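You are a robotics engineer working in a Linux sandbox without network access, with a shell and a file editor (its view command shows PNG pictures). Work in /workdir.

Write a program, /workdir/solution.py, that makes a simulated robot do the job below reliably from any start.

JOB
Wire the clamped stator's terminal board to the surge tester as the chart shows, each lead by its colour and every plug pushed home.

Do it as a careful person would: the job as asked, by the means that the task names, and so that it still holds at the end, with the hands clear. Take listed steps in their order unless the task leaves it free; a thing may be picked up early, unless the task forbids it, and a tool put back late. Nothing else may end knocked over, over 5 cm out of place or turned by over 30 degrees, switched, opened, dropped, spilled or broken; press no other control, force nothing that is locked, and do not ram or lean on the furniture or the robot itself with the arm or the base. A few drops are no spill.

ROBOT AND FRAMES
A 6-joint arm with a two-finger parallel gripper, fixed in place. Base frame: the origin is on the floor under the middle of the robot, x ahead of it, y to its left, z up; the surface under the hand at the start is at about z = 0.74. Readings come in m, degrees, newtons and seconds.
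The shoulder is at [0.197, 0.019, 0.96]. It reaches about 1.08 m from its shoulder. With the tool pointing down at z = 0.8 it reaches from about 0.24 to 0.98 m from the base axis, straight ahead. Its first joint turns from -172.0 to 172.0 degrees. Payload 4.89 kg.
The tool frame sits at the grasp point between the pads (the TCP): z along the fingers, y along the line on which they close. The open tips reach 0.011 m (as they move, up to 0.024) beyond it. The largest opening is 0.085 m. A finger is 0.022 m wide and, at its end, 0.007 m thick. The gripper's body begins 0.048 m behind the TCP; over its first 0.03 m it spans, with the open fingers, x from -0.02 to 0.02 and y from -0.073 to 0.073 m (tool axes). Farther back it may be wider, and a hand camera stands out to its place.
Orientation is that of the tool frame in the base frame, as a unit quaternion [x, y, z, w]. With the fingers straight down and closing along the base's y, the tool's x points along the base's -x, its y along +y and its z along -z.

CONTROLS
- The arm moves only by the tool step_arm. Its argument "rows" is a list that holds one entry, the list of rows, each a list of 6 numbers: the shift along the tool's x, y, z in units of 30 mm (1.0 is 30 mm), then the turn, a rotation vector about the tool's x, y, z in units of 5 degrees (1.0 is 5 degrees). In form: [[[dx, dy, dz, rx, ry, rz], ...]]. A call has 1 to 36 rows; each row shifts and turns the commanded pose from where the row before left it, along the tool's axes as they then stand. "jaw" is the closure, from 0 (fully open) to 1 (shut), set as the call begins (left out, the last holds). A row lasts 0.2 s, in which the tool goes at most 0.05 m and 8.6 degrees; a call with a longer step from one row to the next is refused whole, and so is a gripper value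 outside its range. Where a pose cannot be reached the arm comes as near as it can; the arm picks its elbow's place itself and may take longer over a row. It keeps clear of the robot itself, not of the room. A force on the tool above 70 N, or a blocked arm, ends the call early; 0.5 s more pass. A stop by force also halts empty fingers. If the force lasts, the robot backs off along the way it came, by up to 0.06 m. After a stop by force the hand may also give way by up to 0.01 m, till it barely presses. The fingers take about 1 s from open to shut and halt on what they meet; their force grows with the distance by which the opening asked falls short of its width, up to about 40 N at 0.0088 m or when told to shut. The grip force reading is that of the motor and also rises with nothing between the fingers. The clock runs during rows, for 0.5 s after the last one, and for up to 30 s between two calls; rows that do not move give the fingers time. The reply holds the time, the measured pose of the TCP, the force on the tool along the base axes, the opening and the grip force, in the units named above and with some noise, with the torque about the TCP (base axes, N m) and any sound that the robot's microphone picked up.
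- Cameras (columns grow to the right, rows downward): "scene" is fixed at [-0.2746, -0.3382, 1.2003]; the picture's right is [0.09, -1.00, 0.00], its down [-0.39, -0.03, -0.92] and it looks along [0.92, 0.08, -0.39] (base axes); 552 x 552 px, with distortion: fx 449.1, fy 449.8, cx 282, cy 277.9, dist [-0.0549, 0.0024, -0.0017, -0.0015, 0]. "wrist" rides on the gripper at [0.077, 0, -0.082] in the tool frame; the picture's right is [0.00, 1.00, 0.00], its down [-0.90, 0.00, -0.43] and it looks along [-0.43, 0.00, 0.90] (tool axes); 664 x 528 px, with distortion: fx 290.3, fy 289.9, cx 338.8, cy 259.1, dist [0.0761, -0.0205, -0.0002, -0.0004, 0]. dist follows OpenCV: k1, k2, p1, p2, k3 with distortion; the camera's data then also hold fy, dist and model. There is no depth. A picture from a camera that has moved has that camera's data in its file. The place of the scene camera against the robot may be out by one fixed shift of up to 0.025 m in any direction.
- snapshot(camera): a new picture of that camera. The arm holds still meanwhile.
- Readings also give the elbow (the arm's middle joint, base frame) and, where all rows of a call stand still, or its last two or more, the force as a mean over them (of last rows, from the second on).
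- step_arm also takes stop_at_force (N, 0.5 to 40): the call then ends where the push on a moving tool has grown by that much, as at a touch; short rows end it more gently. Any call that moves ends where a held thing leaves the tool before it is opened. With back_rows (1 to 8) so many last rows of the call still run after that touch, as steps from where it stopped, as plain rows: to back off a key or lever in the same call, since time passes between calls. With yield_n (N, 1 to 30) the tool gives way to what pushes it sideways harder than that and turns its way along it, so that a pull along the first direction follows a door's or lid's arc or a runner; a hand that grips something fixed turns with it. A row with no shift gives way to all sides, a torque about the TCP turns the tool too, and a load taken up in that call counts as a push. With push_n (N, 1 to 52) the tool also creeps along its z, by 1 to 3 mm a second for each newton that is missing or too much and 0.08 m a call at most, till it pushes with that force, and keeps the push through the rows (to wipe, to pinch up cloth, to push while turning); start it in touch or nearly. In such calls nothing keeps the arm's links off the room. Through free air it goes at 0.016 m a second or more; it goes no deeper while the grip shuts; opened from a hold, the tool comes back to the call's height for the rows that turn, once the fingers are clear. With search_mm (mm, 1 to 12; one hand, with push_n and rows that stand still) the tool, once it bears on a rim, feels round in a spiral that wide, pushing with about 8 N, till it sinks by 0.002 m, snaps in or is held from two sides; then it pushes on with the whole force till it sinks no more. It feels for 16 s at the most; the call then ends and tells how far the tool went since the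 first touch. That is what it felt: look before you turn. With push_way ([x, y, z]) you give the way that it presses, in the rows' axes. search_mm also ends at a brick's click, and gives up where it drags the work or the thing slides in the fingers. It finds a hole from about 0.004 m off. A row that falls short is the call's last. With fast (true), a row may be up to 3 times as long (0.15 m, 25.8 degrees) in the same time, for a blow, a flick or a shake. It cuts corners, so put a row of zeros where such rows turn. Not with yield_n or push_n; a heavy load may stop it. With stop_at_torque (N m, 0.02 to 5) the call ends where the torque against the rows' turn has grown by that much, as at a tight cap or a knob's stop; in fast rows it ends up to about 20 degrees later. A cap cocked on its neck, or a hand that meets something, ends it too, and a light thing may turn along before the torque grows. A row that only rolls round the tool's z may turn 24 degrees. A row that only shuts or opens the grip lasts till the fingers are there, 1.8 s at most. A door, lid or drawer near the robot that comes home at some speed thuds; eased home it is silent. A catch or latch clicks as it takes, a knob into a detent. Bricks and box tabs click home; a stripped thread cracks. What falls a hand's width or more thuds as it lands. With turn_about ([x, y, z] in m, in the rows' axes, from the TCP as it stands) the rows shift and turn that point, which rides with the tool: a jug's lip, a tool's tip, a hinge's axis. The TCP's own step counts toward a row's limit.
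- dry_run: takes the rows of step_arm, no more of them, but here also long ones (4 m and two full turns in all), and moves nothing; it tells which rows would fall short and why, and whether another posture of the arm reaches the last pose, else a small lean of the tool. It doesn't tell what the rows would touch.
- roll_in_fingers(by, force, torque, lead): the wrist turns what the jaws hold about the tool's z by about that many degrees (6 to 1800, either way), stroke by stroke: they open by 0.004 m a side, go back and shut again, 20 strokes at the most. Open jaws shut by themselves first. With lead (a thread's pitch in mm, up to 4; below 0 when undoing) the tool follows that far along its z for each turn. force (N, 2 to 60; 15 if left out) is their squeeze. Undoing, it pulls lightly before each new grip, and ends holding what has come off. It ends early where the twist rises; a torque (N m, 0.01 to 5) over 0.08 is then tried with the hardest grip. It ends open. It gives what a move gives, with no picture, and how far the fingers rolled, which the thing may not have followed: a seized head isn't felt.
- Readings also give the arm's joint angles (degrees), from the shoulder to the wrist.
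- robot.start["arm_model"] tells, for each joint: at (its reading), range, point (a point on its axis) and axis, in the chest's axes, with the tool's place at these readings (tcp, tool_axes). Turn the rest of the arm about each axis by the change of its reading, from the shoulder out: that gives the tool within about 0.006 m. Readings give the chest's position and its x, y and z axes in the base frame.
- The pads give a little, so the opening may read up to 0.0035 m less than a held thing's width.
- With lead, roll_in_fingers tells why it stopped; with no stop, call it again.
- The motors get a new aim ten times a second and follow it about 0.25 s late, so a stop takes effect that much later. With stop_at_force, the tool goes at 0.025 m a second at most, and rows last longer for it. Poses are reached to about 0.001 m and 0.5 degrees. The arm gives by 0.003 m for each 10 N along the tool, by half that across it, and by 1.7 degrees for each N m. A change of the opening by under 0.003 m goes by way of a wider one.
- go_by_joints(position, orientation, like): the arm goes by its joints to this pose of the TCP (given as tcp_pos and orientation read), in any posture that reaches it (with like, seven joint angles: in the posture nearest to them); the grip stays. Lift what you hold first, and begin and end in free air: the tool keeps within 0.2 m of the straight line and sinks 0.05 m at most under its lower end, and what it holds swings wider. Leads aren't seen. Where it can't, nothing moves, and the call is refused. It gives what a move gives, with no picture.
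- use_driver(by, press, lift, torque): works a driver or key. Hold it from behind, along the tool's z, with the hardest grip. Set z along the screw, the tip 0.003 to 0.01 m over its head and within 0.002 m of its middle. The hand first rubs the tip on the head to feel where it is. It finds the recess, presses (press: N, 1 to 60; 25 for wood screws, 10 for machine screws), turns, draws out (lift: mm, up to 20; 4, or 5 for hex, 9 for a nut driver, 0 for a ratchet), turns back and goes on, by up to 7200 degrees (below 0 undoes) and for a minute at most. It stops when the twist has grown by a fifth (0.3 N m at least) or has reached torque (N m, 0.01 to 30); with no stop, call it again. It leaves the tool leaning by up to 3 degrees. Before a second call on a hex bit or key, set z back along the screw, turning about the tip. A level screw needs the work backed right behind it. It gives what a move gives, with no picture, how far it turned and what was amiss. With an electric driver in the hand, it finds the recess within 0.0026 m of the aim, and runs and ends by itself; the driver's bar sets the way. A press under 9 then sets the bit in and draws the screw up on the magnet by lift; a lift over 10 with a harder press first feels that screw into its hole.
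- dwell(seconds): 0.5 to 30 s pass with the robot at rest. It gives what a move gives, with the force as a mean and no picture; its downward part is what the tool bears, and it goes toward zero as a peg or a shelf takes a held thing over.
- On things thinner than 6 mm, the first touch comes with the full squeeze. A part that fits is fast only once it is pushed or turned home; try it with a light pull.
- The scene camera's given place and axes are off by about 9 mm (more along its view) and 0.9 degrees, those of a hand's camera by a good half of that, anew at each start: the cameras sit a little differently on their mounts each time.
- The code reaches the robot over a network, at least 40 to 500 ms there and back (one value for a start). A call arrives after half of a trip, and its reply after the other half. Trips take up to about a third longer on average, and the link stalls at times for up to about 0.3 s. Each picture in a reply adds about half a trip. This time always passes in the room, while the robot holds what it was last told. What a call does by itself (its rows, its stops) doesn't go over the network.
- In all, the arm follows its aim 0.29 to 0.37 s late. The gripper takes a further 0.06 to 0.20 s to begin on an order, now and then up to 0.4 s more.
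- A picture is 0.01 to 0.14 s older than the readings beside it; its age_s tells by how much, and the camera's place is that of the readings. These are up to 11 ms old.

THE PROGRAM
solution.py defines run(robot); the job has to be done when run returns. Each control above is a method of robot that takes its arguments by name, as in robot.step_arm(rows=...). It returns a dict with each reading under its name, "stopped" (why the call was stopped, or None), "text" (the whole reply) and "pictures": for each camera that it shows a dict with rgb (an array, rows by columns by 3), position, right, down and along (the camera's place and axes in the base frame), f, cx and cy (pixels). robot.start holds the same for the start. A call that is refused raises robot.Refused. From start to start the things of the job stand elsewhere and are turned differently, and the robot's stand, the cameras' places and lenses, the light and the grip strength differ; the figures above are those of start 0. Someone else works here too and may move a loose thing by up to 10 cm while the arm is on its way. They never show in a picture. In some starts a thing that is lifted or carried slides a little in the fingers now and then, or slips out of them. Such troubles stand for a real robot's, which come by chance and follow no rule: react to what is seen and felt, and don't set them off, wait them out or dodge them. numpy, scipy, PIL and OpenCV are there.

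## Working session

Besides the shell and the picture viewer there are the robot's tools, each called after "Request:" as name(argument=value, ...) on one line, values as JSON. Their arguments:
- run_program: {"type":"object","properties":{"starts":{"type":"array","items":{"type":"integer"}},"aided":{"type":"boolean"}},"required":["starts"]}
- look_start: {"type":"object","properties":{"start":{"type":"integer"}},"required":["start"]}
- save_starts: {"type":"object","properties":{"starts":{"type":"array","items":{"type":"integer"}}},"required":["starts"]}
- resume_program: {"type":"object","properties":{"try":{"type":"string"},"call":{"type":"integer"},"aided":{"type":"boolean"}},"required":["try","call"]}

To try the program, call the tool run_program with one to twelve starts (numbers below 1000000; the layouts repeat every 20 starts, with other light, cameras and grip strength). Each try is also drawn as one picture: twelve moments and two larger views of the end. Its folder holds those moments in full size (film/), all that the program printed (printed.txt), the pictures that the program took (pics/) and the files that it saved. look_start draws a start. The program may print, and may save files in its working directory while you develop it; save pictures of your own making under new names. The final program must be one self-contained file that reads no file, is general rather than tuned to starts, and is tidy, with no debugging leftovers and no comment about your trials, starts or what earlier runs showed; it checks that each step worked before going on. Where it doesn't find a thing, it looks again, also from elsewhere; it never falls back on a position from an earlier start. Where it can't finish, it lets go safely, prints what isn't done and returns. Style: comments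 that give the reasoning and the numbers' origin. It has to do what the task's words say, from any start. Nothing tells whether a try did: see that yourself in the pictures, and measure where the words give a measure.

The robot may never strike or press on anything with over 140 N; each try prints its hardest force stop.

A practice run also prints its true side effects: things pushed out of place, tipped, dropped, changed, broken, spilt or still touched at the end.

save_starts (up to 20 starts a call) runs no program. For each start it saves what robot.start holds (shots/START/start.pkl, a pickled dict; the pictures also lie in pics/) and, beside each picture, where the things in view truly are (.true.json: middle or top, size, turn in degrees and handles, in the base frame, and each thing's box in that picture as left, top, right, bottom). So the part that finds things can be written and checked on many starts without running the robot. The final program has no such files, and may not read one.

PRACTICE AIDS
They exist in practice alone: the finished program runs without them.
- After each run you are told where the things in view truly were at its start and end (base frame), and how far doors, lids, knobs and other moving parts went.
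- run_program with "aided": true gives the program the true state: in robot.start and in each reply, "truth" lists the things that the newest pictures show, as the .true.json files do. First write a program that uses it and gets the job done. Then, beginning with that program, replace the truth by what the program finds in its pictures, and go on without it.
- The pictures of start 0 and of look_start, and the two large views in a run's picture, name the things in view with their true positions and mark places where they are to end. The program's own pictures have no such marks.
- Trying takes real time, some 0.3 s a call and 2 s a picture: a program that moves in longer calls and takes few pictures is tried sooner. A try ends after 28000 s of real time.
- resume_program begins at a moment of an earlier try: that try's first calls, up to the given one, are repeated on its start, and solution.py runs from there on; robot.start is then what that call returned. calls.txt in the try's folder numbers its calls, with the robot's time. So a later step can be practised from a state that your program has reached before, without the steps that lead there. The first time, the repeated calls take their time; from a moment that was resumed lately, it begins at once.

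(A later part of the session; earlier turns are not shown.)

Request:
run_program(starts=[300,301,304,306,307,308,309,313,314,315,317,318])

```text
start 300: the program ran to its end; ended at 1551 s after 507 calls; force stops 0; side effects: none; picture: runs/036_start300/film.png
truly, at the start (base frame, m): red test lead middle [0.843, -0.057, 0.743]; red plug middle [0.945, -0.153, 0.747], turned -141.0 degrees; red plug middle [0.915, -0.177, 0.747], turned -141.0 degrees; yellow test lead middle [0.428, -0.403, 0.743]; yellow plug middle [0.515, -0.515, 0.747], turned -155.0 degrees; yellow plug middle [0.48, -0.531, 0.747], turned -155.0 degrees; blue test lead middle [0.74, 0.011, 0.743]; blue plug middle [0.798, -0.117, 0.747], turned -164.0 degrees; blue plug middle [0.761, -0.128, 0.747], turned -164.0 degrees; black test lead middle [0.409, -0.512, 0.745]; black plug middle [0.493, -0.624, 0.747], turned -154.0 degrees; black plug middle [0.458, -0.641, 0.747], turned -154.0 degrees; white test lead middle [0.833, 0.153, 0.743]; white plug middle [0.9, 0.03, 0.747], turned -159.0 degrees; white plug middle [0.864, 0.016, 0.747], turned -159.0 degrees; green test lead middle [0.258, -0.487, 0.743]
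truly, at the end (base frame, m): red test lead middle [0.685, -0.234, 0.829]; red plug middle [0.564, -0.308, 0.793], turned -132.0 degrees; red plug middle [0.658, -0.139, 0.793], turned 92.0 degrees; yellow test lead middle [0.543, -0.236, 0.795]; yellow plug middle [0.627, -0.17, 0.793], turned 90.0 degrees; yellow plug middle [0.532, -0.339, 0.793], turned 57.0 degrees; blue test lead middle [0.623, -0.312, 0.835]; blue plug middle [0.501, -0.37, 0.793], turned 124.0 degrees; blue plug middle [0.596, -0.202, 0.793], turned 90.0 degrees; black test lead middle [0.61, -0.275, 0.831]; black plug middle [0.527, -0.271, 0.793], turned 109.0 degrees; black plug middle [0.664, -0.207, 0.793], turned 161.0 degrees; white test lead middle [0.553, -0.211, 0.794]; white plug middle [0.496, -0.302, 0.793], turned 130.0 degrees; white plug middle [0.633, -0.239, 0.793], turned 105.0 degrees; green test lead middle [0.556, -0.223, 0.813]
Trying again: the plug has slid in the fingers
Trying again: the fingers did not get down beside the plug
Trying again: the plug has slid in the fingers
Trying again: the plug has slid in the fingers

start 301: the program ran to its end; ended at 1374 s after 477 calls; force stops 0; side effects: none; picture: runs/036_start301/film.png
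truly, at the start (base frame, m): red test lead middle [0.848, 0.123, 0.743]; red plug middle [0.965, 0.046, 0.747], turned -131.0 degrees; red plug middle [0.94, 0.017, 0.747], turned -131.0 degrees; yellow test lead middle [0.477, -0.312, 0.743]; yellow plug middle [0.595, -0.388, 0.747], turned -131.0 degrees; yellow plug middle [0.57, -0.417, 0.747], turned -131.0 degrees; blue test lead middle [0.874, 0.012, 0.743]; blue plug middle [0.992, -0.064, 0.747], turned -131.0 degrees; blue plug middle [0.967, -0.093, 0.747], turned -131.0 degrees; black test lead middle [0.389, -0.41, 0.746]; black plug middle [0.446, -0.537, 0.748], turned 19.0 degrees; black plug middle [0.398, -0.547, 0.748], turned 2.0 degrees; white test lead middle [1.034, 0.107, 0.743]; white plug middle [1.117, -0.006, 0.747], turned -152.0 degrees; white plug middle [1.083, -0.024, 0.747], turned -152.0 degrees; green test lead middle [0.372, -0.436, 0.747]
truly, at the end (base frame, m): red test lead middle [0.793, -0.126, 0.83]; red plug middle [0.67, -0.202, 0.793], turned -162.0 degrees; red plug middle [0.764, -0.033, 0.793], turned 97.0 degrees; yellow test lead middle [0.729, -0.205, 0.836]; yellow plug middle [0.638, -0.233, 0.793], turned 38.0 degrees; yellow plug middle [0.733, -0.064, 0.793], turned 0.0 degrees; blue test lead middle [0.725, -0.192, 0.817]; blue plug middle [0.607, -0.264, 0.793], turned 129.0 degrees; blue plug middle [0.702, -0.095, 0.793], turned 98.0 degrees; black test lead middle [0.668, -0.144, 0.817]; black plug middle [0.77, -0.101, 0.793], turned 170.0 degrees; black plug middle [0.633, -0.165, 0.793], turned 19.0 degrees; white test lead middle [0.663, -0.1, 0.792]; white plug middle [0.602, -0.196, 0.793], turned 134.0 degrees; white plug middle [0.739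, -0.132, 0.793], turned 112.0 degrees; green test lead middle [0.663, -0.133, 0.81]
Trying again: the fingers closed to 6.5 mm, not on what they were meant for alone
Trying again: the fingers did not get down beside the plug
Trying again: the fingers closed to 0.3 mm, not on what they were meant for alone
Trying again: there is no room for the hand at the plug

start 304: the program ran to its end; ended at 1187 s after 374 calls; force stops 0; side effects: none; picture: runs/036_start304/film.png
truly, at the start (base frame, m): red test lead middle [0.85, -0.003, 0.743]; red plug middle [0.986, -0.032, 0.747], turned -115.0 degrees; red plug middle [0.976, -0.068, 0.747], turned -109.0 degrees; yellow test lead middle [0.449, -0.299, 0.743]; yellow plug middle [0.549, -0.397, 0.747], turned -142.0 degrees; yellow plug middle [0.519, -0.421, 0.747], turned -142.0 degrees; blue test lead middle [0.825, 0.033, 0.745]; blue plug middle [0.871, -0.099, 0.747], turned -152.0 degrees; black test lead middle [0.33, -0.392, 0.743]; black plug middle [0.408, -0.509, 0.747], turned -154.0 degrees; black plug middle [0.373, -0.526, 0.747], turned -154.0 degrees; white test lead middle [0.889, 0.174, 0.743]; white plug middle [1.014, 0.111, 0.747], turned -125.0 degrees; white plug middle [0.992, 0.079, 0.747], turned -125.0 degrees; green test lead middle [0.459, -0.445, 0.743]; green plug middle [0.579, -0.518, 0.747], turned -129.0 degrees
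truly, at the end (base frame, m): red test lead middle [0.758, -0.158, 0.827]; red plug middle [0.634, -0.237, 0.793], turned 124.0 degrees; red plug middle [0.729, -0.068, 0.793], turned 96.0 degrees; yellow test lead middle [0.601, -0.158, 0.799]; yellow plug middle [0.698, -0.1, 0.793], turned 135.0 degrees; yellow plug middle [0.603, -0.268, 0.793], turned 23.0 degrees; blue test lead middle [0.582, -0.165, 0.794]; blue plug middle [0.666, -0.131, 0.793], turned 94.0 degrees; blue plug middle [0.572, -0.299, 0.793], turned -95.0 degrees; black test lead middle [0.674, -0.248, 0.85]; black plug middle [0.598, -0.2, 0.793], turned -10.0 degrees; black plug middle [0.734, -0.136, 0.793], turned -116.0 degrees; white test lead middle [0.621, -0.138, 0.794]; white plug middle [0.566, -0.231, 0.793], turned 129.0 degrees; white plug middle [0.704, -0.168, 0.793], turned 113.0 degrees; green test lead middle [0.634, -0.157, 0.826]
Trying again: the plug slipped out of the fingers
Trying again: the fingers closed to 7.1 mm, not on what they were meant for alone

start 306: the program ran to its end; ended at 1092 s after 335 calls; force stops 0; side effects: none; picture: runs/036_start306/film.png
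truly, at the start (base frame, m): red test lead middle [0.806, 0.098, 0.743]; red plug middle [0.847, -0.036, 0.747], turned -171.0 degrees; red plug middle [0.809, -0.042, 0.747], turned -171.0 degrees; yellow test lead middle [0.275, -0.368, 0.743]; yellow plug middle [0.405, -0.418, 0.747], turned -119.0 degrees; yellow plug middle [0.387, -0.452, 0.747], turned -119.0 degrees; blue test lead middle [0.657, -0.039, 0.743]; blue plug middle [0.782, -0.102, 0.747], turned -125.0 degrees; blue plug middle [0.76, -0.134, 0.747], turned -125.0 degrees; black test lead middle [0.241, -0.593, 0.743]; black plug middle [0.369, -0.652, 0.747], turned -123.0 degrees; black plug middle [0.348, -0.684, 0.747], turned -123.0 degrees; white test lead middle [0.932, 0.029, 0.743]; white plug middle [0.976, -0.104, 0.747], turned -170.0 degrees; white plug middle [0.938, -0.111, 0.747], turned -170.0 degrees; green test lead middle [0.365, -0.565, 0.743]
truly, at the end (base frame, m): red test lead middle [0.683, -0.226, 0.825]; red plug middle [0.564, -0.307, 0.793], turned -164.0 degrees; red plug middle [0.658, -0.139, 0.793], turned 94.0 degrees; yellow test lead middle [0.542, -0.238, 0.817]; yellow plug middle [0.532, -0.339, 0.793], turned 57.0 degrees; yellow plug middle [0.627, -0.17, 0.793], turned -12.0 degrees; blue test lead middle [0.503, -0.258, 0.797]; blue plug middle [0.596, -0.202, 0.793], turned 95.0 degrees; blue plug middle [0.501, -0.37, 0.793], turned -26.0 degrees; black test lead middle [0.598, -0.319, 0.849]; black plug middle [0.527, -0.271, 0.793], turned -4.0 degrees; black plug middle [0.664, -0.207, 0.793], turned -129.0 degrees; white test lead middle [0.548, -0.205, 0.801]; white plug middle [0.496, -0.302, 0.793], turned 129.0 degrees; white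 plug middle [0.633, -0.238, 0.793], turned 110.0 degrees; green test lead middle [0.593, -0.266, 0.816]

start 307: the program ran to its end; ended at 1026 s after 310 calls; force stops 0; side effects: none; picture: runs/036_start307/film.png
truly, at the start (base frame, m): red test lead middle [0.767, 0.118, 0.743]; red plug middle [0.893, 0.057, 0.747], turned -123.0 degrees; red plug middle [0.872, 0.026, 0.747], turned -123.0 degrees; yellow test lead middle [0.37, -0.302, 0.743]; yellow plug middle [0.489, -0.375, 0.747], turned -113.0 degrees; blue test lead middle [0.782, 0.005, 0.743]; blue plug middle [0.894, -0.08, 0.747], turned -135.0 degrees; blue plug middle [0.867, -0.107, 0.747], turned -135.0 degrees; black test lead middle [0.262, -0.416, 0.743]; black plug middle [0.384, -0.486, 0.747], turned -128.0 degrees; black plug middle [0.36, -0.517, 0.747], turned -128.0 degrees; white test lead middle [0.99, 0.118, 0.743]; white plug middle [1.081, 0.011, 0.747], turned -148.0 degrees; white plug middle [1.049, -0.01, 0.747], turned -148.0 degrees; green test lead middle [0.344, -0.376, 0.743]; green plug middle [0.465, -0.445, 0.747], turned -128.0 degrees
truly, at the end (base frame, m): red test lead middle [0.721, -0.123, 0.83]; red plug middle [0.599, -0.201, 0.793], turned -161.0 degrees; red plug middle [0.694, -0.033, 0.793], turned 95.0 degrees; yellow test lead middle [0.557, -0.14, 0.807]; yellow plug middle [0.568, -0.233, 0.793], turned 34.0 degrees; yellow plug middle [0.663, -0.064, 0.793], turned 1.0 degrees; blue test lead middle [0.538, -0.152, 0.8]; blue plug middle [0.631, -0.096, 0.793], turned 98.0 degrees; blue plug middle [0.537, -0.264, 0.793], turned -46.0 degrees; black test lead middle [0.638, -0.214, 0.848]; black plug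 middle [0.562, -0.165, 0.793], turned -4.0 degrees; black plug middle [0.699, -0.101, 0.793], turned -112.0 degrees; white test lead middle [0.589, -0.096, 0.792]; white plug middle [0.531, -0.196, 0.793], turned 136.0 degrees; white plug middle [0.668, -0.132, 0.793], turned 113.0 degrees; green test lead middle [0.6, -0.118, 0.829]

start 308: the program ran to its end; ended at 1080 s after 351 calls; force stops 0; side effects: none; picture: runs/036_start308/film.png
truly, at the start (base frame, m): red test lead middle [0.851, -0.001, 0.743]; red plug middle [0.988, -0.03, 0.747], turned -110.0 degrees; red plug middle [0.975, -0.066, 0.747], turned -110.0 degrees; yellow test lead middle [0.41, -0.301, 0.743]; yellow plug middle [0.529, -0.375, 0.747], turned -130.0 degrees; yellow plug middle [0.505, -0.405, 0.747], turned -130.0 degrees; blue test lead middle [0.771, -0.016, 0.744]; blue plug middle [0.893, -0.069, 0.747], turned -108.0 degrees; blue plug middle [0.881, -0.106, 0.747], turned -108.0 degrees; black test lead middle [0.414, -0.426, 0.743]; black plug middle [0.522, -0.516, 0.747], turned -138.0 degrees; black plug middle [0.494, -0.542, 0.747], turned -138.0 degrees; white test lead middle [0.909, 0.179, 0.743]; white plug middle [1.01, 0.081, 0.747], turned -142.0 degrees; white plug middle [0.98, 0.058, 0.747], turned -142.0 degrees; green test lead middle [0.293, -0.294, 0.743]
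truly, at the end (base frame, m): red test lead middle [0.722, -0.125, 0.834]; red plug middle [0.599, -0.201, 0.793], turned -160.0 degrees; red plug middle [0.694, -0.033, 0.793], turned 104.0 degrees; yellow test lead middle [0.558, -0.141, 0.804]; yellow plug middle [0.568, -0.233, 0.793], turned 33.0 degrees; yellow plug middle [0.663, -0.064, 0.793], turned -4.0 degrees; blue test lead middle [0.652, -0.195, 0.821]; blue plug middle [0.537, -0.264, 0.793], turned 109.0 degrees; blue plug middle [0.631, -0.095, 0.793], turned 139.0 degrees; black test lead middle [0.64, -0.214, 0.847]; black plug middle [0.562, -0.165, 0.793], turned -5.0 degrees; black plug middle [0.699, -0.101, 0.793], turned -111.0 degrees; white test lead middle [0.59, -0.099, 0.793]; white plug middle [0.531, -0.196, 0.793], turned 130.0 degrees; white plug middle [0.668, -0.132, 0.793], turned 122.0 degrees; green test lead middle [0.598, -0.118, 0.812]
Trying again: the plug has slid in the fingers

start 309: the program ran to its end; ended at 1081 s after 373 calls; force stops 0; side effects: none; picture: runs/036_start309/film.png
truly, at the start (base frame, m): red test lead middle [0.684, 0.123, 0.743]; red plug middle [0.734, -0.008, 0.747], turned -167.0 degrees; red plug middle [0.697, -0.017, 0.747], turned -167.0 degrees; yellow test lead middle [0.225, -0.298, 0.743]; yellow plug middle [0.333, -0.387, 0.747], turned -137.0 degrees; yellow plug middle [0.305, -0.413, 0.747], turned -137.0 degrees; blue test lead middle [0.624, -0.029, 0.743]; blue plug middle [0.723, -0.128, 0.747], turned -143.0 degrees; blue plug middle [0.692, -0.151, 0.747], turned -143.0 degrees; black test lead middle [0.072, -0.533, 0.743]; black plug middle [0.211, -0.551, 0.747], turned -105.0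 degrees; black plug middle [0.201, -0.588, 0.747], turned -105.0 degrees; white test lead middle [0.825, 0.178, 0.743]; white plug middle [0.873, 0.046, 0.747], turned -168.0 degrees; white plug middle [0.836, 0.038, 0.747], turned -168.0 degrees; green test lead middle [0.122, -0.363, 0.743]
truly, at the end (base frame, m): red test lead middle [0.581, -0.196, 0.835]; red plug middle [0.457, -0.272, 0.793], turned -171.0 degrees; red plug middle [0.552, -0.104, 0.793], turned 88.0 degrees; yellow test lead middle [0.428, -0.195, 0.807]; yellow plug middle [0.426, -0.303, 0.793], turned 60.0 degrees; yellow plug middle [0.521, -0.135, 0.793], turned 22.0 degrees; blue test lead middle [0.404, -0.22, 0.798]; blue plug middle [0.49, -0.166, 0.793], turned 104.0 degrees; blue plug middle [0.395, -0.335, 0.793], turned -49.0 degrees; black test lead middle [0.493, -0.285, 0.849]; black plug middle [0.421, -0.235, 0.793], turned -5.0 degrees; black plug middle [0.558, -0.172, 0.793], turned -121.0 degrees; white test lead middle [0.437, -0.172, 0.803]; white plug middle [0.389, -0.267, 0.793], turned 128.0 degrees; white plug middle [0.527, -0.203, 0.793], turned 131.0 degrees; green test lead middle [0.437, -0.178, 0.819]

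start 313: the program ran to its end; ended at 1130 s after 389 calls; force stops 0; side effects: none; picture: runs/036_start313/film.png
truly, at the start (base frame, m): red test lead middle [0.404, 0.484, 0.743]; red plug middle [0.539, 0.522, 0.747], turned -82.0 degrees; red plug middle [0.544, 0.484, 0.747], turned -82.0 degrees; yellow test lead middle [0.357, -0.012, 0.743]; yellow plug middle [0.495, -0.033, 0.747], turned -107.0 degrees; yellow plug middle [0.484, -0.07, 0.747], turned -107.0 degrees; blue test lead middle [0.467, 0.384, 0.743]; blue plug middle [0.599, 0.424, 0.747], turned -75.0 degrees; blue plug middle [0.608, 0.387, 0.747], turned -75.0 degrees; black test lead middle [0.323, -0.286, 0.743]; black plug middle [0.456, -0.242, 0.747], turned -80.0 degrees; black plug middle [0.463, -0.279, 0.747], turned -80.0 degrees; white test lead middle [0.446, 0.574, 0.743]; white plug middle [0.585, 0.595, 0.747], turned -89.0 degrees; white plug middle [0.585, 0.556, 0.747], turned -89.0 degrees; green test lead middle [0.453, -0.09, 0.743]
truly, at the end (base frame, m): red test lead middle [0.498, 0.272, 0.835]; red plug middle [0.466, 0.131, 0.793], turned -108.0 degrees; red plug middle [0.414, 0.317, 0.793], turned 141.0 degrees; yellow test lead middle [0.388, 0.166, 0.8]; yellow plug middle [0.466, 0.087, 0.793], turned 114.0 degrees; yellow plug middle [0.414, 0.273, 0.793], turned 135.0 degrees; blue test lead middle [0.496, 0.171, 0.823]; blue plug middle [0.414, 0.229, 0.793], turned 144.0 degrees; blue plug middle [0.466, 0.043, 0.793], turned 155.0 degrees; black test lead middle [0.381, 0.211, 0.841]; black plug middle [0.466, 0.273, 0.793], turned -179.0 degrees; black plug middle [0.414, 0.131, 0.793], turned 38.0 degrees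; white test lead middle [0.388, 0.189, 0.795]; white plug middle [0.414, 0.087, 0.793], turned 174.0 degrees; white plug middle [0.466, 0.229, 0.793], turned 167.0 degrees; green test lead middle [0.424, 0.199, 0.817]
Trying again: the fingers closed to 6.9 mm, not on what they were meant for alone

start 314: the program ran to its end; ended at 1751 s after 531 calls; force stops 0; side effects: none; picture: runs/036_start314/film.png
truly, at the start (base frame, m): red test lead middle [0.351, 0.711, 0.746]; red plug middle [0.491, 0.734, 0.747], turned -86.0 degrees; red plug middle [0.487, 0.692, 0.748], turned -88.0 degrees; yellow test lead middle [0.334, 0.176, 0.743]; yellow plug middle [0.474, 0.177, 0.747], turned -97.0 degrees; yellow plug middle [0.469, 0.139, 0.747], turned -97.0 degrees; blue test lead middle [0.377, 0.66, 0.745]; blue plug middle [0.515, 0.644, 0.747], turned -101.0 degrees; blue plug middle [0.507, 0.611, 0.747], turned -103.0 degrees; black test lead middle [0.353, 0.024, 0.744]; black plug middle [0.48, -0.035, 0.748], turned -124.0 degrees; black plug middle [0.459, -0.068, 0.748], turned -123.0 degrees; white test lead middle [0.407, 0.752, 0.744]; white plug middle [0.507, 0.85, 0.747], turned -55.0 degrees; white plug middle [0.531, 0.821, 0.747], turned -53.0 degrees; green test lead middle [0.391, -0.021, 0.744]
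truly, at the end (base frame, m): red test lead middle [0.398, 0.413, 0.805]; red plug middle [0.414, 0.517, 0.793], turned 151.0 degrees; red plug middle [0.466, 0.331, 0.793], turned 42.0 degrees; yellow test lead middle [0.51, 0.38, 0.835]; yellow plug middle [0.414, 0.473, 0.793], turned 145.0 degrees; yellow plug middle [0.466, 0.287, 0.793], turned 80.0 degrees; blue test lead middle [0.399, 0.382, 0.804]; blue plug middle [0.466, 0.243, 0.793], turned 175.0 degrees; blue plug middle [0.414, 0.429, 0.793], turned 130.0 degrees; black test lead middle [0.506, 0.351, 0.846]; black plug middle [0.414, 0.331, 0.793], turned 51.0 degrees; black plug middle [0.466, 0.473, 0.793], turned 44.0 degrees; white test lead middle [0.398, 0.39, 0.814]; white plug middle [0.414, 0.287, 0.793], turned -165.0 degrees; white plug middle [0.466, 0.429, 0.793], turned -135.0 degrees; green test lead middle [0.399, 0.383, 0.816]
Trying again: the hand was stopped on its way: stopped in row 3: the force on the tool changed by as much as was asked; the commanded pose now lies on the row's line, as far along as the tool got
Trying again: the plug has slid in the fingers
Trying again: the plug has slid in the fingers

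start 315: the program ran to its end; ended at 1200 s after 423 calls; force stops 0; side effects: none; picture: runs/036_start315/film.png
truly, at the start (base frame, m): red test lead middle [0.903, 0.065, 0.743]; red plug middle [1.022, -0.009, 0.747], turned -130.0 degrees; red plug middle [0.997, -0.038, 0.747], turned -130.0 degrees; yellow test lead middle [0.489, -0.211, 0.743]; yellow plug middle [0.547, -0.341, 0.747], turned -160.0 degrees; yellow plug middle [0.51, -0.348, 0.747], turned -164.0 degrees; blue test lead middle [0.867, -0.02, 0.743]; blue plug middle [0.98, -0.099, 0.747], turned -127.0 degrees; blue plug middle [0.957, -0.129, 0.747], turned -127.0 degrees; black test lead middle [0.233, -0.399, 0.743]; black plug middle [0.37, -0.427, 0.747], turned -110.0 degrees; black plug middle [0.357, -0.463, 0.747], turned -110.0 degrees; white test lead middle [1.005, 0.049, 0.743]; white plug middle [1.121, -0.03, 0.747], turned -132.0 degrees; white plug middle [1.095, -0.058, 0.747], turned -132.0 degrees; green test lead middle [0.473, -0.32, 0.743]
truly, at the end (base frame, m): red test lead middle [0.795, -0.125, 0.83]; red plug middle [0.67, -0.202, 0.793], turned 129.0 degrees; red plug middle [0.764, -0.033, 0.793], turned 104.0 degrees; yellow test lead middle [0.63, -0.137, 0.806]; yellow plug middle [0.638, -0.233, 0.793], turned 34.0 degrees; yellow plug middle [0.733, -0.065, 0.793], turned 24.0 degrees; blue test lead middle [0.606, -0.153, 0.809]; blue plug middle [0.702, -0.096, 0.793], turned 105.0 degrees; blue plug middle [0.607, -0.264, 0.793], turned -33.0 degrees; black test lead middle [0.706, -0.216, 0.847]; black plug middle [0.633, -0.165, 0.793], turned -7.0 degrees; black plug middle [0.77, -0.102, 0.793], turned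 -76.0 degrees; white test lead middle [0.661, -0.097, 0.793]; white plug middle [0.602, -0.196, 0.793], turned 133.0 degrees; white plug middle [0.739, -0.132, 0.793], turned 109.0 degrees; green test lead middle [0.662, -0.112, 0.821]
Trying again: the fingers closed to 6.6 mm, not on what they were meant for alone
Trying again: the fingers closed to 7.2 mm, not on what they were meant for alone

start 317: the program ran to its end; ended at 1367 s after 438 calls; force stops 0; side effects: none; picture: runs/036_start317/film.png
truly, at the start (base frame, m): red test lead middle [0.658, -0.42, 0.743]; red plug middle [0.68, -0.558, 0.747], turned -178.0 degrees; red plug middle [0.642, -0.559, 0.747], turned -178.0 degrees; yellow test lead middle [0.146, -0.359, 0.743]; yellow plug middle [0.099, -0.493, 0.747], turned 144.0 degrees; yellow plug middle [0.067, -0.471, 0.747], turned 144.0 degrees; blue test lead middle [0.609, -0.316, 0.743]; blue plug middle [0.604, -0.456, 0.747], turned 170.0 degrees; blue plug middle [0.566, -0.45, 0.747], turned 170.0 degrees; black test lead middle [-0.069, -0.452, 0.743]; black plug middle [-0.067, -0.592, 0.747], turned 173.0 degrees; black plug middle [-0.105, -0.588, 0.747], turned 173.0 degrees; white test lead middle [0.768, -0.45, 0.743]; white plug middle [0.788, -0.589, 0.747], turned -179.0 degrees; white plug middle [0.75, -0.589, 0.747], turned -179.0 degrees; green test lead middle [0.038, -0.465, 0.743]
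truly, at the end (base frame, m): red test lead middle [0.421, -0.498, 0.833]; red plug middle [0.281, -0.466, 0.793], turned -177.0 degrees; red plug middle [0.467, -0.414, 0.793], turned 53.0 degrees; yellow test lead middle [0.318, -0.392, 0.8]; yellow plug middle [0.423, -0.414, 0.793], turned 106.0 degrees; yellow plug middle [0.237, -0.466, 0.793], turned -11.0 degrees; blue test lead middle [0.325, -0.501, 0.832]; blue plug middle [0.193, -0.466, 0.793], turned 43.0 degrees; blue plug middle [0.379, -0.414, 0.793], turned 48.0 degrees; black test lead middle [0.326, -0.395, 0.81]; black plug middle [0.281, -0.414, 0.793], turned 39.0 degrees; black plug middle [0.423, -0.466, 0.793], turned -23.0 degrees; white test lead middle [0.337, -0.39, 0.793]; white plug middle [0.237, -0.414, 0.793], turned 85.0 degrees; white plug middle [0.379, -0.466, 0.793], turned 70.0 degrees; green test lead middle [0.335, -0.406, 0.823]
Trying again: the fingers closed to 7.3 mm, not on what they were meant for alone
Trying again: the plug slipped out of the fingers

start 318: the program ran to its end; ended at 991 s after 318 calls; force stops 0; side effects: none; picture: runs/036_start318/film.png
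truly, at the start (base frame, m): red test lead middle [0.721, 0.154, 0.744]; red plug middle [0.768, 0.021, 0.747], turned -165.0 degrees; red plug middle [0.712, 0.013, 0.748], turned -178.0 degrees; yellow test lead middle [0.344, -0.256, 0.754]; yellow plug middle [0.418, -0.368, 0.747], turned 36.0 degrees; yellow plug middle [0.387, -0.389, 0.747], turned 19.0 degrees; blue test lead middle [0.697, 0.058, 0.743]; blue plug middle [0.772, -0.06, 0.747], turned -157.0 degrees; blue plug middle [0.737, -0.075, 0.747], turned -157.0 degrees; black test lead middle [0.184, -0.436, 0.743]; black plug middle [0.276, -0.542, 0.747], turned -147.0 degrees; black plug middle [0.244, -0.563, 0.747], turned -147.0 degrees; white test lead middle [0.777, 0.179, 0.744]; white plug middle [0.887, 0.097, 0.747], turned -136.0 degrees; white plug middle [0.866, 0.068, 0.747], turned -138.0 degrees; green test lead middle [0.235, -0.29, 0.743]
truly, at the end (base frame, m): red test lead middle [0.485, -0.112, 0.792]; red plug middle [0.587, -0.068, 0.793], turned 94.0 degrees; red plug middle [0.493, -0.237, 0.793], turned -49.0 degrees; yellow test lead middle [0.488, -0.164, 0.815]; yellow plug middle [0.556, -0.1, 0.793], turned -179.0 degrees; yellow plug middle [0.462, -0.268, 0.793], turned -132.0 degrees; blue test lead middle [0.554, -0.231, 0.828]; blue plug middle [0.431, -0.299, 0.793], turned 134.0 degrees; blue plug middle [0.525, -0.131, 0.793], turned 101.0 degrees; black test lead middle [0.534, -0.252, 0.845]; black plug middle [0.456, -0.2, 0.793], turned -3.0 degrees; black plug middle [0.593, -0.137, 0.793], turned 2.0 degrees; white test lead middle [0.477, -0.136, 0.8]; white plug middle [0.425, -0.231, 0.793], turned 142.0 degrees; white plug middle [0.562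, -0.168, 0.793], turned 108.0 degrees; green test lead middle [0.484, -0.145, 0.824]
```

```bash
cd /workdir && cat bare.py && grep -il "not done" runs/036_*/printed.txt runs/035_*/printed.txt; python3 bare.py 036 && cp v/a.png v/g036.png; python3 bare.py 035 && cp v/a.png v/g035.png; ls runs/036_start300 runs/036_start300/film
```

```text
# tools for runs of the stripped program (no log)
from dev import *
import pickle
def stems(run): return [f[:-4] for f in sorted(glob.glob(run+'/pics/*_wrist.png')) if '/000_' not in f]
def toolpose(v):
    cam=np.array([[0,1,0],[-0.9,0,-0.43],[-0.43,0,0.9]],float).T; cam=Rot.from_matrix(cam).as_matrix()
    R=v.given_axes@cam.T
    return v.given_pos-R@CAMERA,R
def bview(stem,M=np.zeros(6),w=0.085):
    v=View(loadpic(stem),M); v.tool=toolpose(v); v.hand=hand_in_picture(v,v.tool,w); return v
def bsurvey(run):
    c=run+'/survey.pkl'
    if os.path.exists(c): M,p=pickle.load(open(c,'rb')); return M,Bench(p)
    S=stems(run); base=np.array([0.197,0.019,0.96])
    for i,s in enumerate(S[:8]):
        v=bview(s); p=side_by_side(*find_panels(v,TABLE+PANEL_HEIGHT,base))
        if p: break
    views=[bview(s) for s in S[i:i+4]]
    panels=[best_window(views,x) for x in p]
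    for reach in (0.006,0.003,0.002):
        sg=[(view,p,*r) for view in views for p in (0,1) for r in rings_in(view,panels[p],reach)]
        sg=[s for s in sg if s[3] is not None]; M,panels,miss,_=calibrate(sg,panels)
    pickle.dump((M,panels),open(c,'wb')); return M,Bench(panels)
def crop(v,pt,k=2.5,r=36,draw=True):
    c=np.clip(v.project(pt+0.02*UP).astype(int),0,[663,527])
    im=cv2.resize(cv2.copyMakeBorder(v.rgb,r,r,r,r,0)[c[1]:c[1]+2*r,c[0]:c[0]+2*r],None,fx=k,fy=k,interpolation=cv2.INTER_CUBIC).copy()
    if draw:
        for q in v.project(outline(pt,-UP,v.pos,STANDING)[0]): cv2.circle(im,tuple(((q-c+r+0.5)*k-0.5).round().astype(int)),1,(255,0,255),-1)
    return im[:,:,::-1].copy()
WANT=['green','black','white','red','yellow','blue','red','yellow','blue','black','white','green']
if __name__=='__main__':
    ims=[]
    for run in sorted(glob.glob(f'runs/{sys.argv[1]}_start*')):
        M,b=bsurvey(run); V=[bview(s,M) for s in stems(run)[-6:]]
        R=np.array([standing_plug(V,b.sockets[k],WANT[k]) for k in range(12)])
        print(run[-3:],'shows',R[:,0].round(2),'\n    flush',R[:,1].round(2))
        for k,vs in ((0,V[:3]),(11,V[3:])):
            sc=[standing_plug([v],b.sockets[k],'green')[0] for v in vs]
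            for j in np.argsort(sc)[::-1][:2]:
                im=crop(vs[j],b.sockets[k],2.2,34); cv2.putText(im,f'{run[-3:]}:{k}',(2,12),0,0.45,(255,0,255),1); ims.append(im)
    mont(ims,'v/a.png',8,1)
300 shows [0.59 0.55 0.47 0.65 0.51 0.65 0.59 0.7  0.74 0.75 0.35 0.58] 
    flush [0.42 0.29 0.26 0.36 0.22 0.42 0.31 0.33 0.48 0.24 0.02 0.45]
301 shows [0.48 0.61 0.22 0.73 0.66 0.44 0.68 0.68 0.62 0.45 0.3  0.6 ] 
    flush [0.2  0.22 0.21 0.4  0.33 0.11 0.41 0.42 0.46 0.12 0.08 0.32]
304 shows [0.64 0.74 0.52 0.76 0.63 0.5  0.71 0.65 0.64 0.39 0.45 0.7 ] 
    flush [0.35 0.37 0.25 0.43 0.23 0.19 0.41 0.47 0.4  0.22 0.11 0.38]
306 shows [0.77 0.72 0.6  0.8  0.73 0.47 0.46 0.65 0.61 0.73 0.49 0.66] 
    flush [0.5  0.35 0.45 0.45 0.32 0.2  0.38 0.38 0.34 0.35 0.13 0.4 ]
307 shows [0.63 0.78 0.56 0.74 0.69 0.53 0.79 0.67 0.61 0.66 0.24 0.67] 
    flush [0.28 0.42 0.32 0.36 0.22 0.18 0.51 0.44 0.31 0.32 0.08 0.4 ]
308 shows [0.62 0.65 0.5  0.73 0.65 0.26 0.7  0.6  0.56 0.61 0.16 0.42] 
    flush [0.26 0.23 0.25 0.34 0.22 0.   0.4  0.39 0.36 0.22 0.04 0.29]
309 shows [0.69 0.68 0.53 0.82 0.63 0.58 0.68 0.66 0.63 0.7  0.42 0.63] 
    flush [0.39 0.22 0.25 0.37 0.26 0.27 0.49 0.42 0.37 0.3  0.11 0.35]
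313 shows [0.64 0.69 0.49 0.79 0.53 0.53 0.76 0.58 0.7  0.55 0.19 0.57] 
    flush [0.36 0.23 0.21 0.28 0.19 0.22 0.53 0.4  0.45 0.18 0.07 0.27]
314 shows [0.61 0.59 0.5  0.72 0.67 0.52 0.58 0.64 0.66 0.56 0.47 0.7 ] 
    flush [0.4  0.26 0.16 0.34 0.3  0.06 0.37 0.43 0.3  0.26 0.1  0.33]
315 shows [0.52 0.71 0.59 0.74 0.69 0.33 0.75 0.68 0.55 0.67 0.18 0.58] 
    flush [0.34 0.24 0.25 0.34 0.19 0.12 0.37 0.47 0.4  0.31 0.07 0.41]
317 shows [0.68 0.62 0.47 0.81 0.8  0.48 0.73 0.54 0.69 0.65 0.37 0.58] 
    flush [0.3  0.17 0.24 0.45 0.26 0.23 0.49 0.4  0.44 0.13 0.06 0.4 ]
318 shows [0.66 0.72 0.52 0.67 0.57 0.32 0.56 0.64 0.67 0.62 0.25 0.6 ] 
    flush [0.44 0.33 0.28 0.31 0.16 0.17 0.46 0.4  0.5  0.28 0.07 0.3 ]
281 shows [0.63 0.68 0.41 0.76 0.64 0.28 0.77 0.74 0.62 0.64 0.32 0.64] 
    flush [0.32 0.23 0.23 0.38 0.29 0.01 0.46 0.53 0.41 0.2  0.12 0.46]
302 shows [0.62 0.68 0.45 0.71 0.69 0.65 0.67 0.73 0.75 0.56 0.47 0.73] 
    flush [0.22 0.28 0.27 0.38 0.29 0.33 0.43 0.55 0.52 0.21 0.22 0.5 ]
runs/036_start300:
calls.txt
film
film.png
pics
printed.txt
solution.py
survey.pkl

runs/036_start300/film:
00_0s.png
01_45s.png
02_84s.png
03_153s.png
04_221s.png
05_348s.png
06_492s.png
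07_709s.png
08_981s.png
09_1158s.png
10_1390s.png
11_1551s.png
```

View /workdir/v/g036.png

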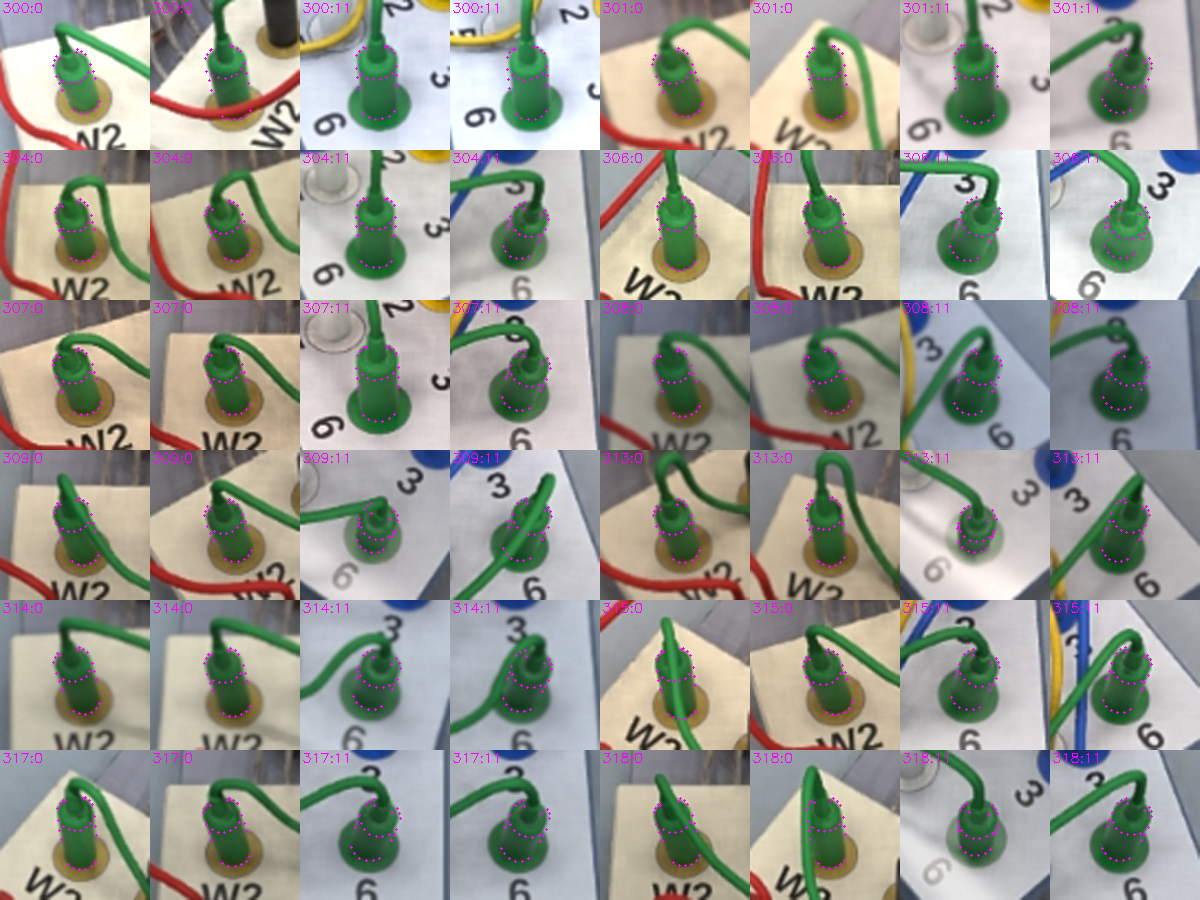

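View /workdir/v/g035.png

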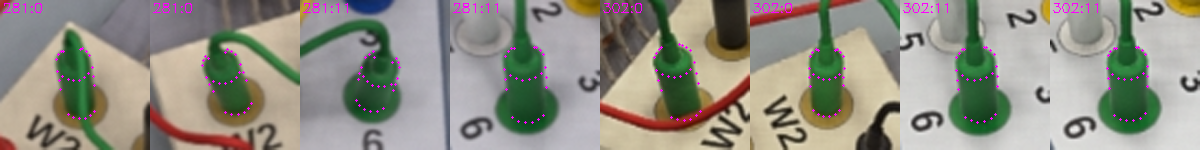

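View /workdir/runs/036_start314/film.png

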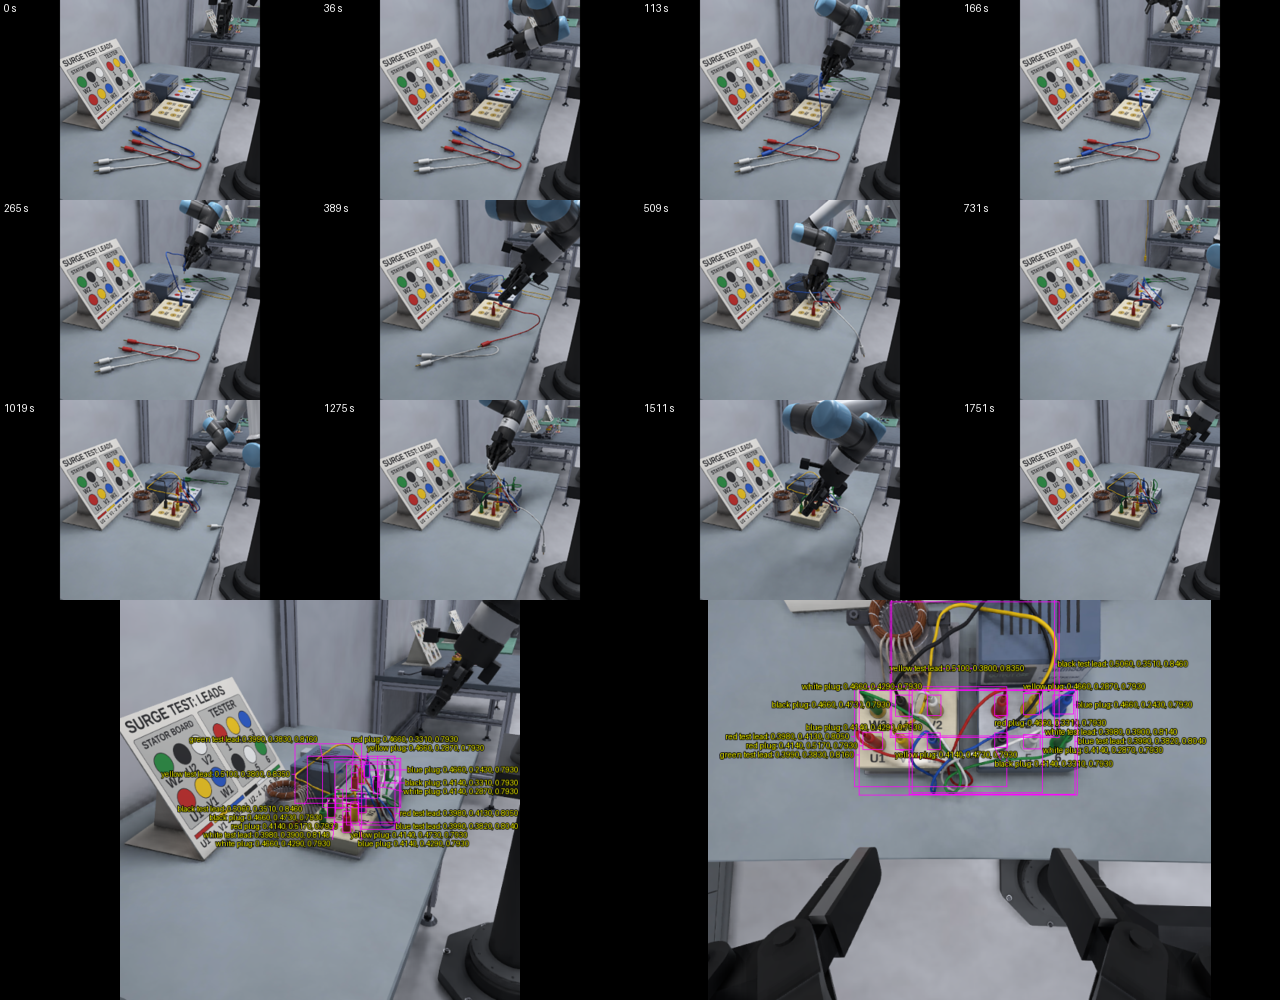

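```bash
cd /workdir && head -5 runs/036_start304/calls.txt | cut -c1-250; echo; for r in runs/035_* runs/036_*; do echo "$r retries=$(grep -c 'Trying again' $r/printed.txt) slid=$(grep -c 'slid' $r/printed.txt) slipped=$(grep -c 'slipped' $r/printed.txt) thud=$(grep -ci thud $r/calls.txt)"; done; echo; cat runs/035_*/printed.txt; cmp solution.py runs/036_start300/solution.py && cmp solution.py final_035.py && echo unchanged; grep -nE "open\(|imwrite|imread|pickle|truth|np\.(load|save)|^import|^from" solution.py; grep -niE "trial|debug|earlier run|start [0-9]" solution.py
```

```text
1 6.5 s step_arm
2 11.4 s go_by_joints
3 13.7 s step_arm
4 14.0 s snapshot
5 17.5 s step_arm

runs/035_start281 retries=3 slid=0 slipped=0 thud=0
runs/035_start302 retries=0 slid=0 slipped=0 thud=0
runs/036_start300 retries=4 slid=3 slipped=0 thud=0
runs/036_start301 retries=4 slid=0 slipped=0 thud=0
runs/036_start304 retries=2 slid=0 slipped=1 thud=0
runs/036_start306 retries=0 slid=0 slipped=0 thud=0
runs/036_start307 retries=0 slid=0 slipped=0 thud=0
runs/036_start308 retries=1 slid=1 slipped=0 thud=0
runs/036_start309 retries=0 slid=0 slipped=0 thud=0
runs/036_start313 retries=1 slid=0 slipped=0 thud=0
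runs/036_start314 retries=3 slid=2 slipped=0 thud=0
runs/036_start315 retries=2 slid=0 slipped=0 thud=0
runs/036_start317 retries=2 slid=0 slipped=1 thud=0
runs/036_start318 retries=0 slid=0 slipped=0 thud=0

Trying again: the fingers closed to 7.0 mm, not on what they were meant for alone
Trying again: the fingers closed to 0.2 mm, not on what they were meant for alone
Trying again: the fingers closed to 0.0 mm, not on what they were meant for alone
unchanged
13:from contextlib import suppress
14:from itertools import product
16:import numpy as np
17:import cv2
18:from scipy.ndimage import minimum_filter
19:from scipy.optimize import least_squares, linear_sum_assignment
20:from scipy.spatial.transform import Rotation as Rot
```

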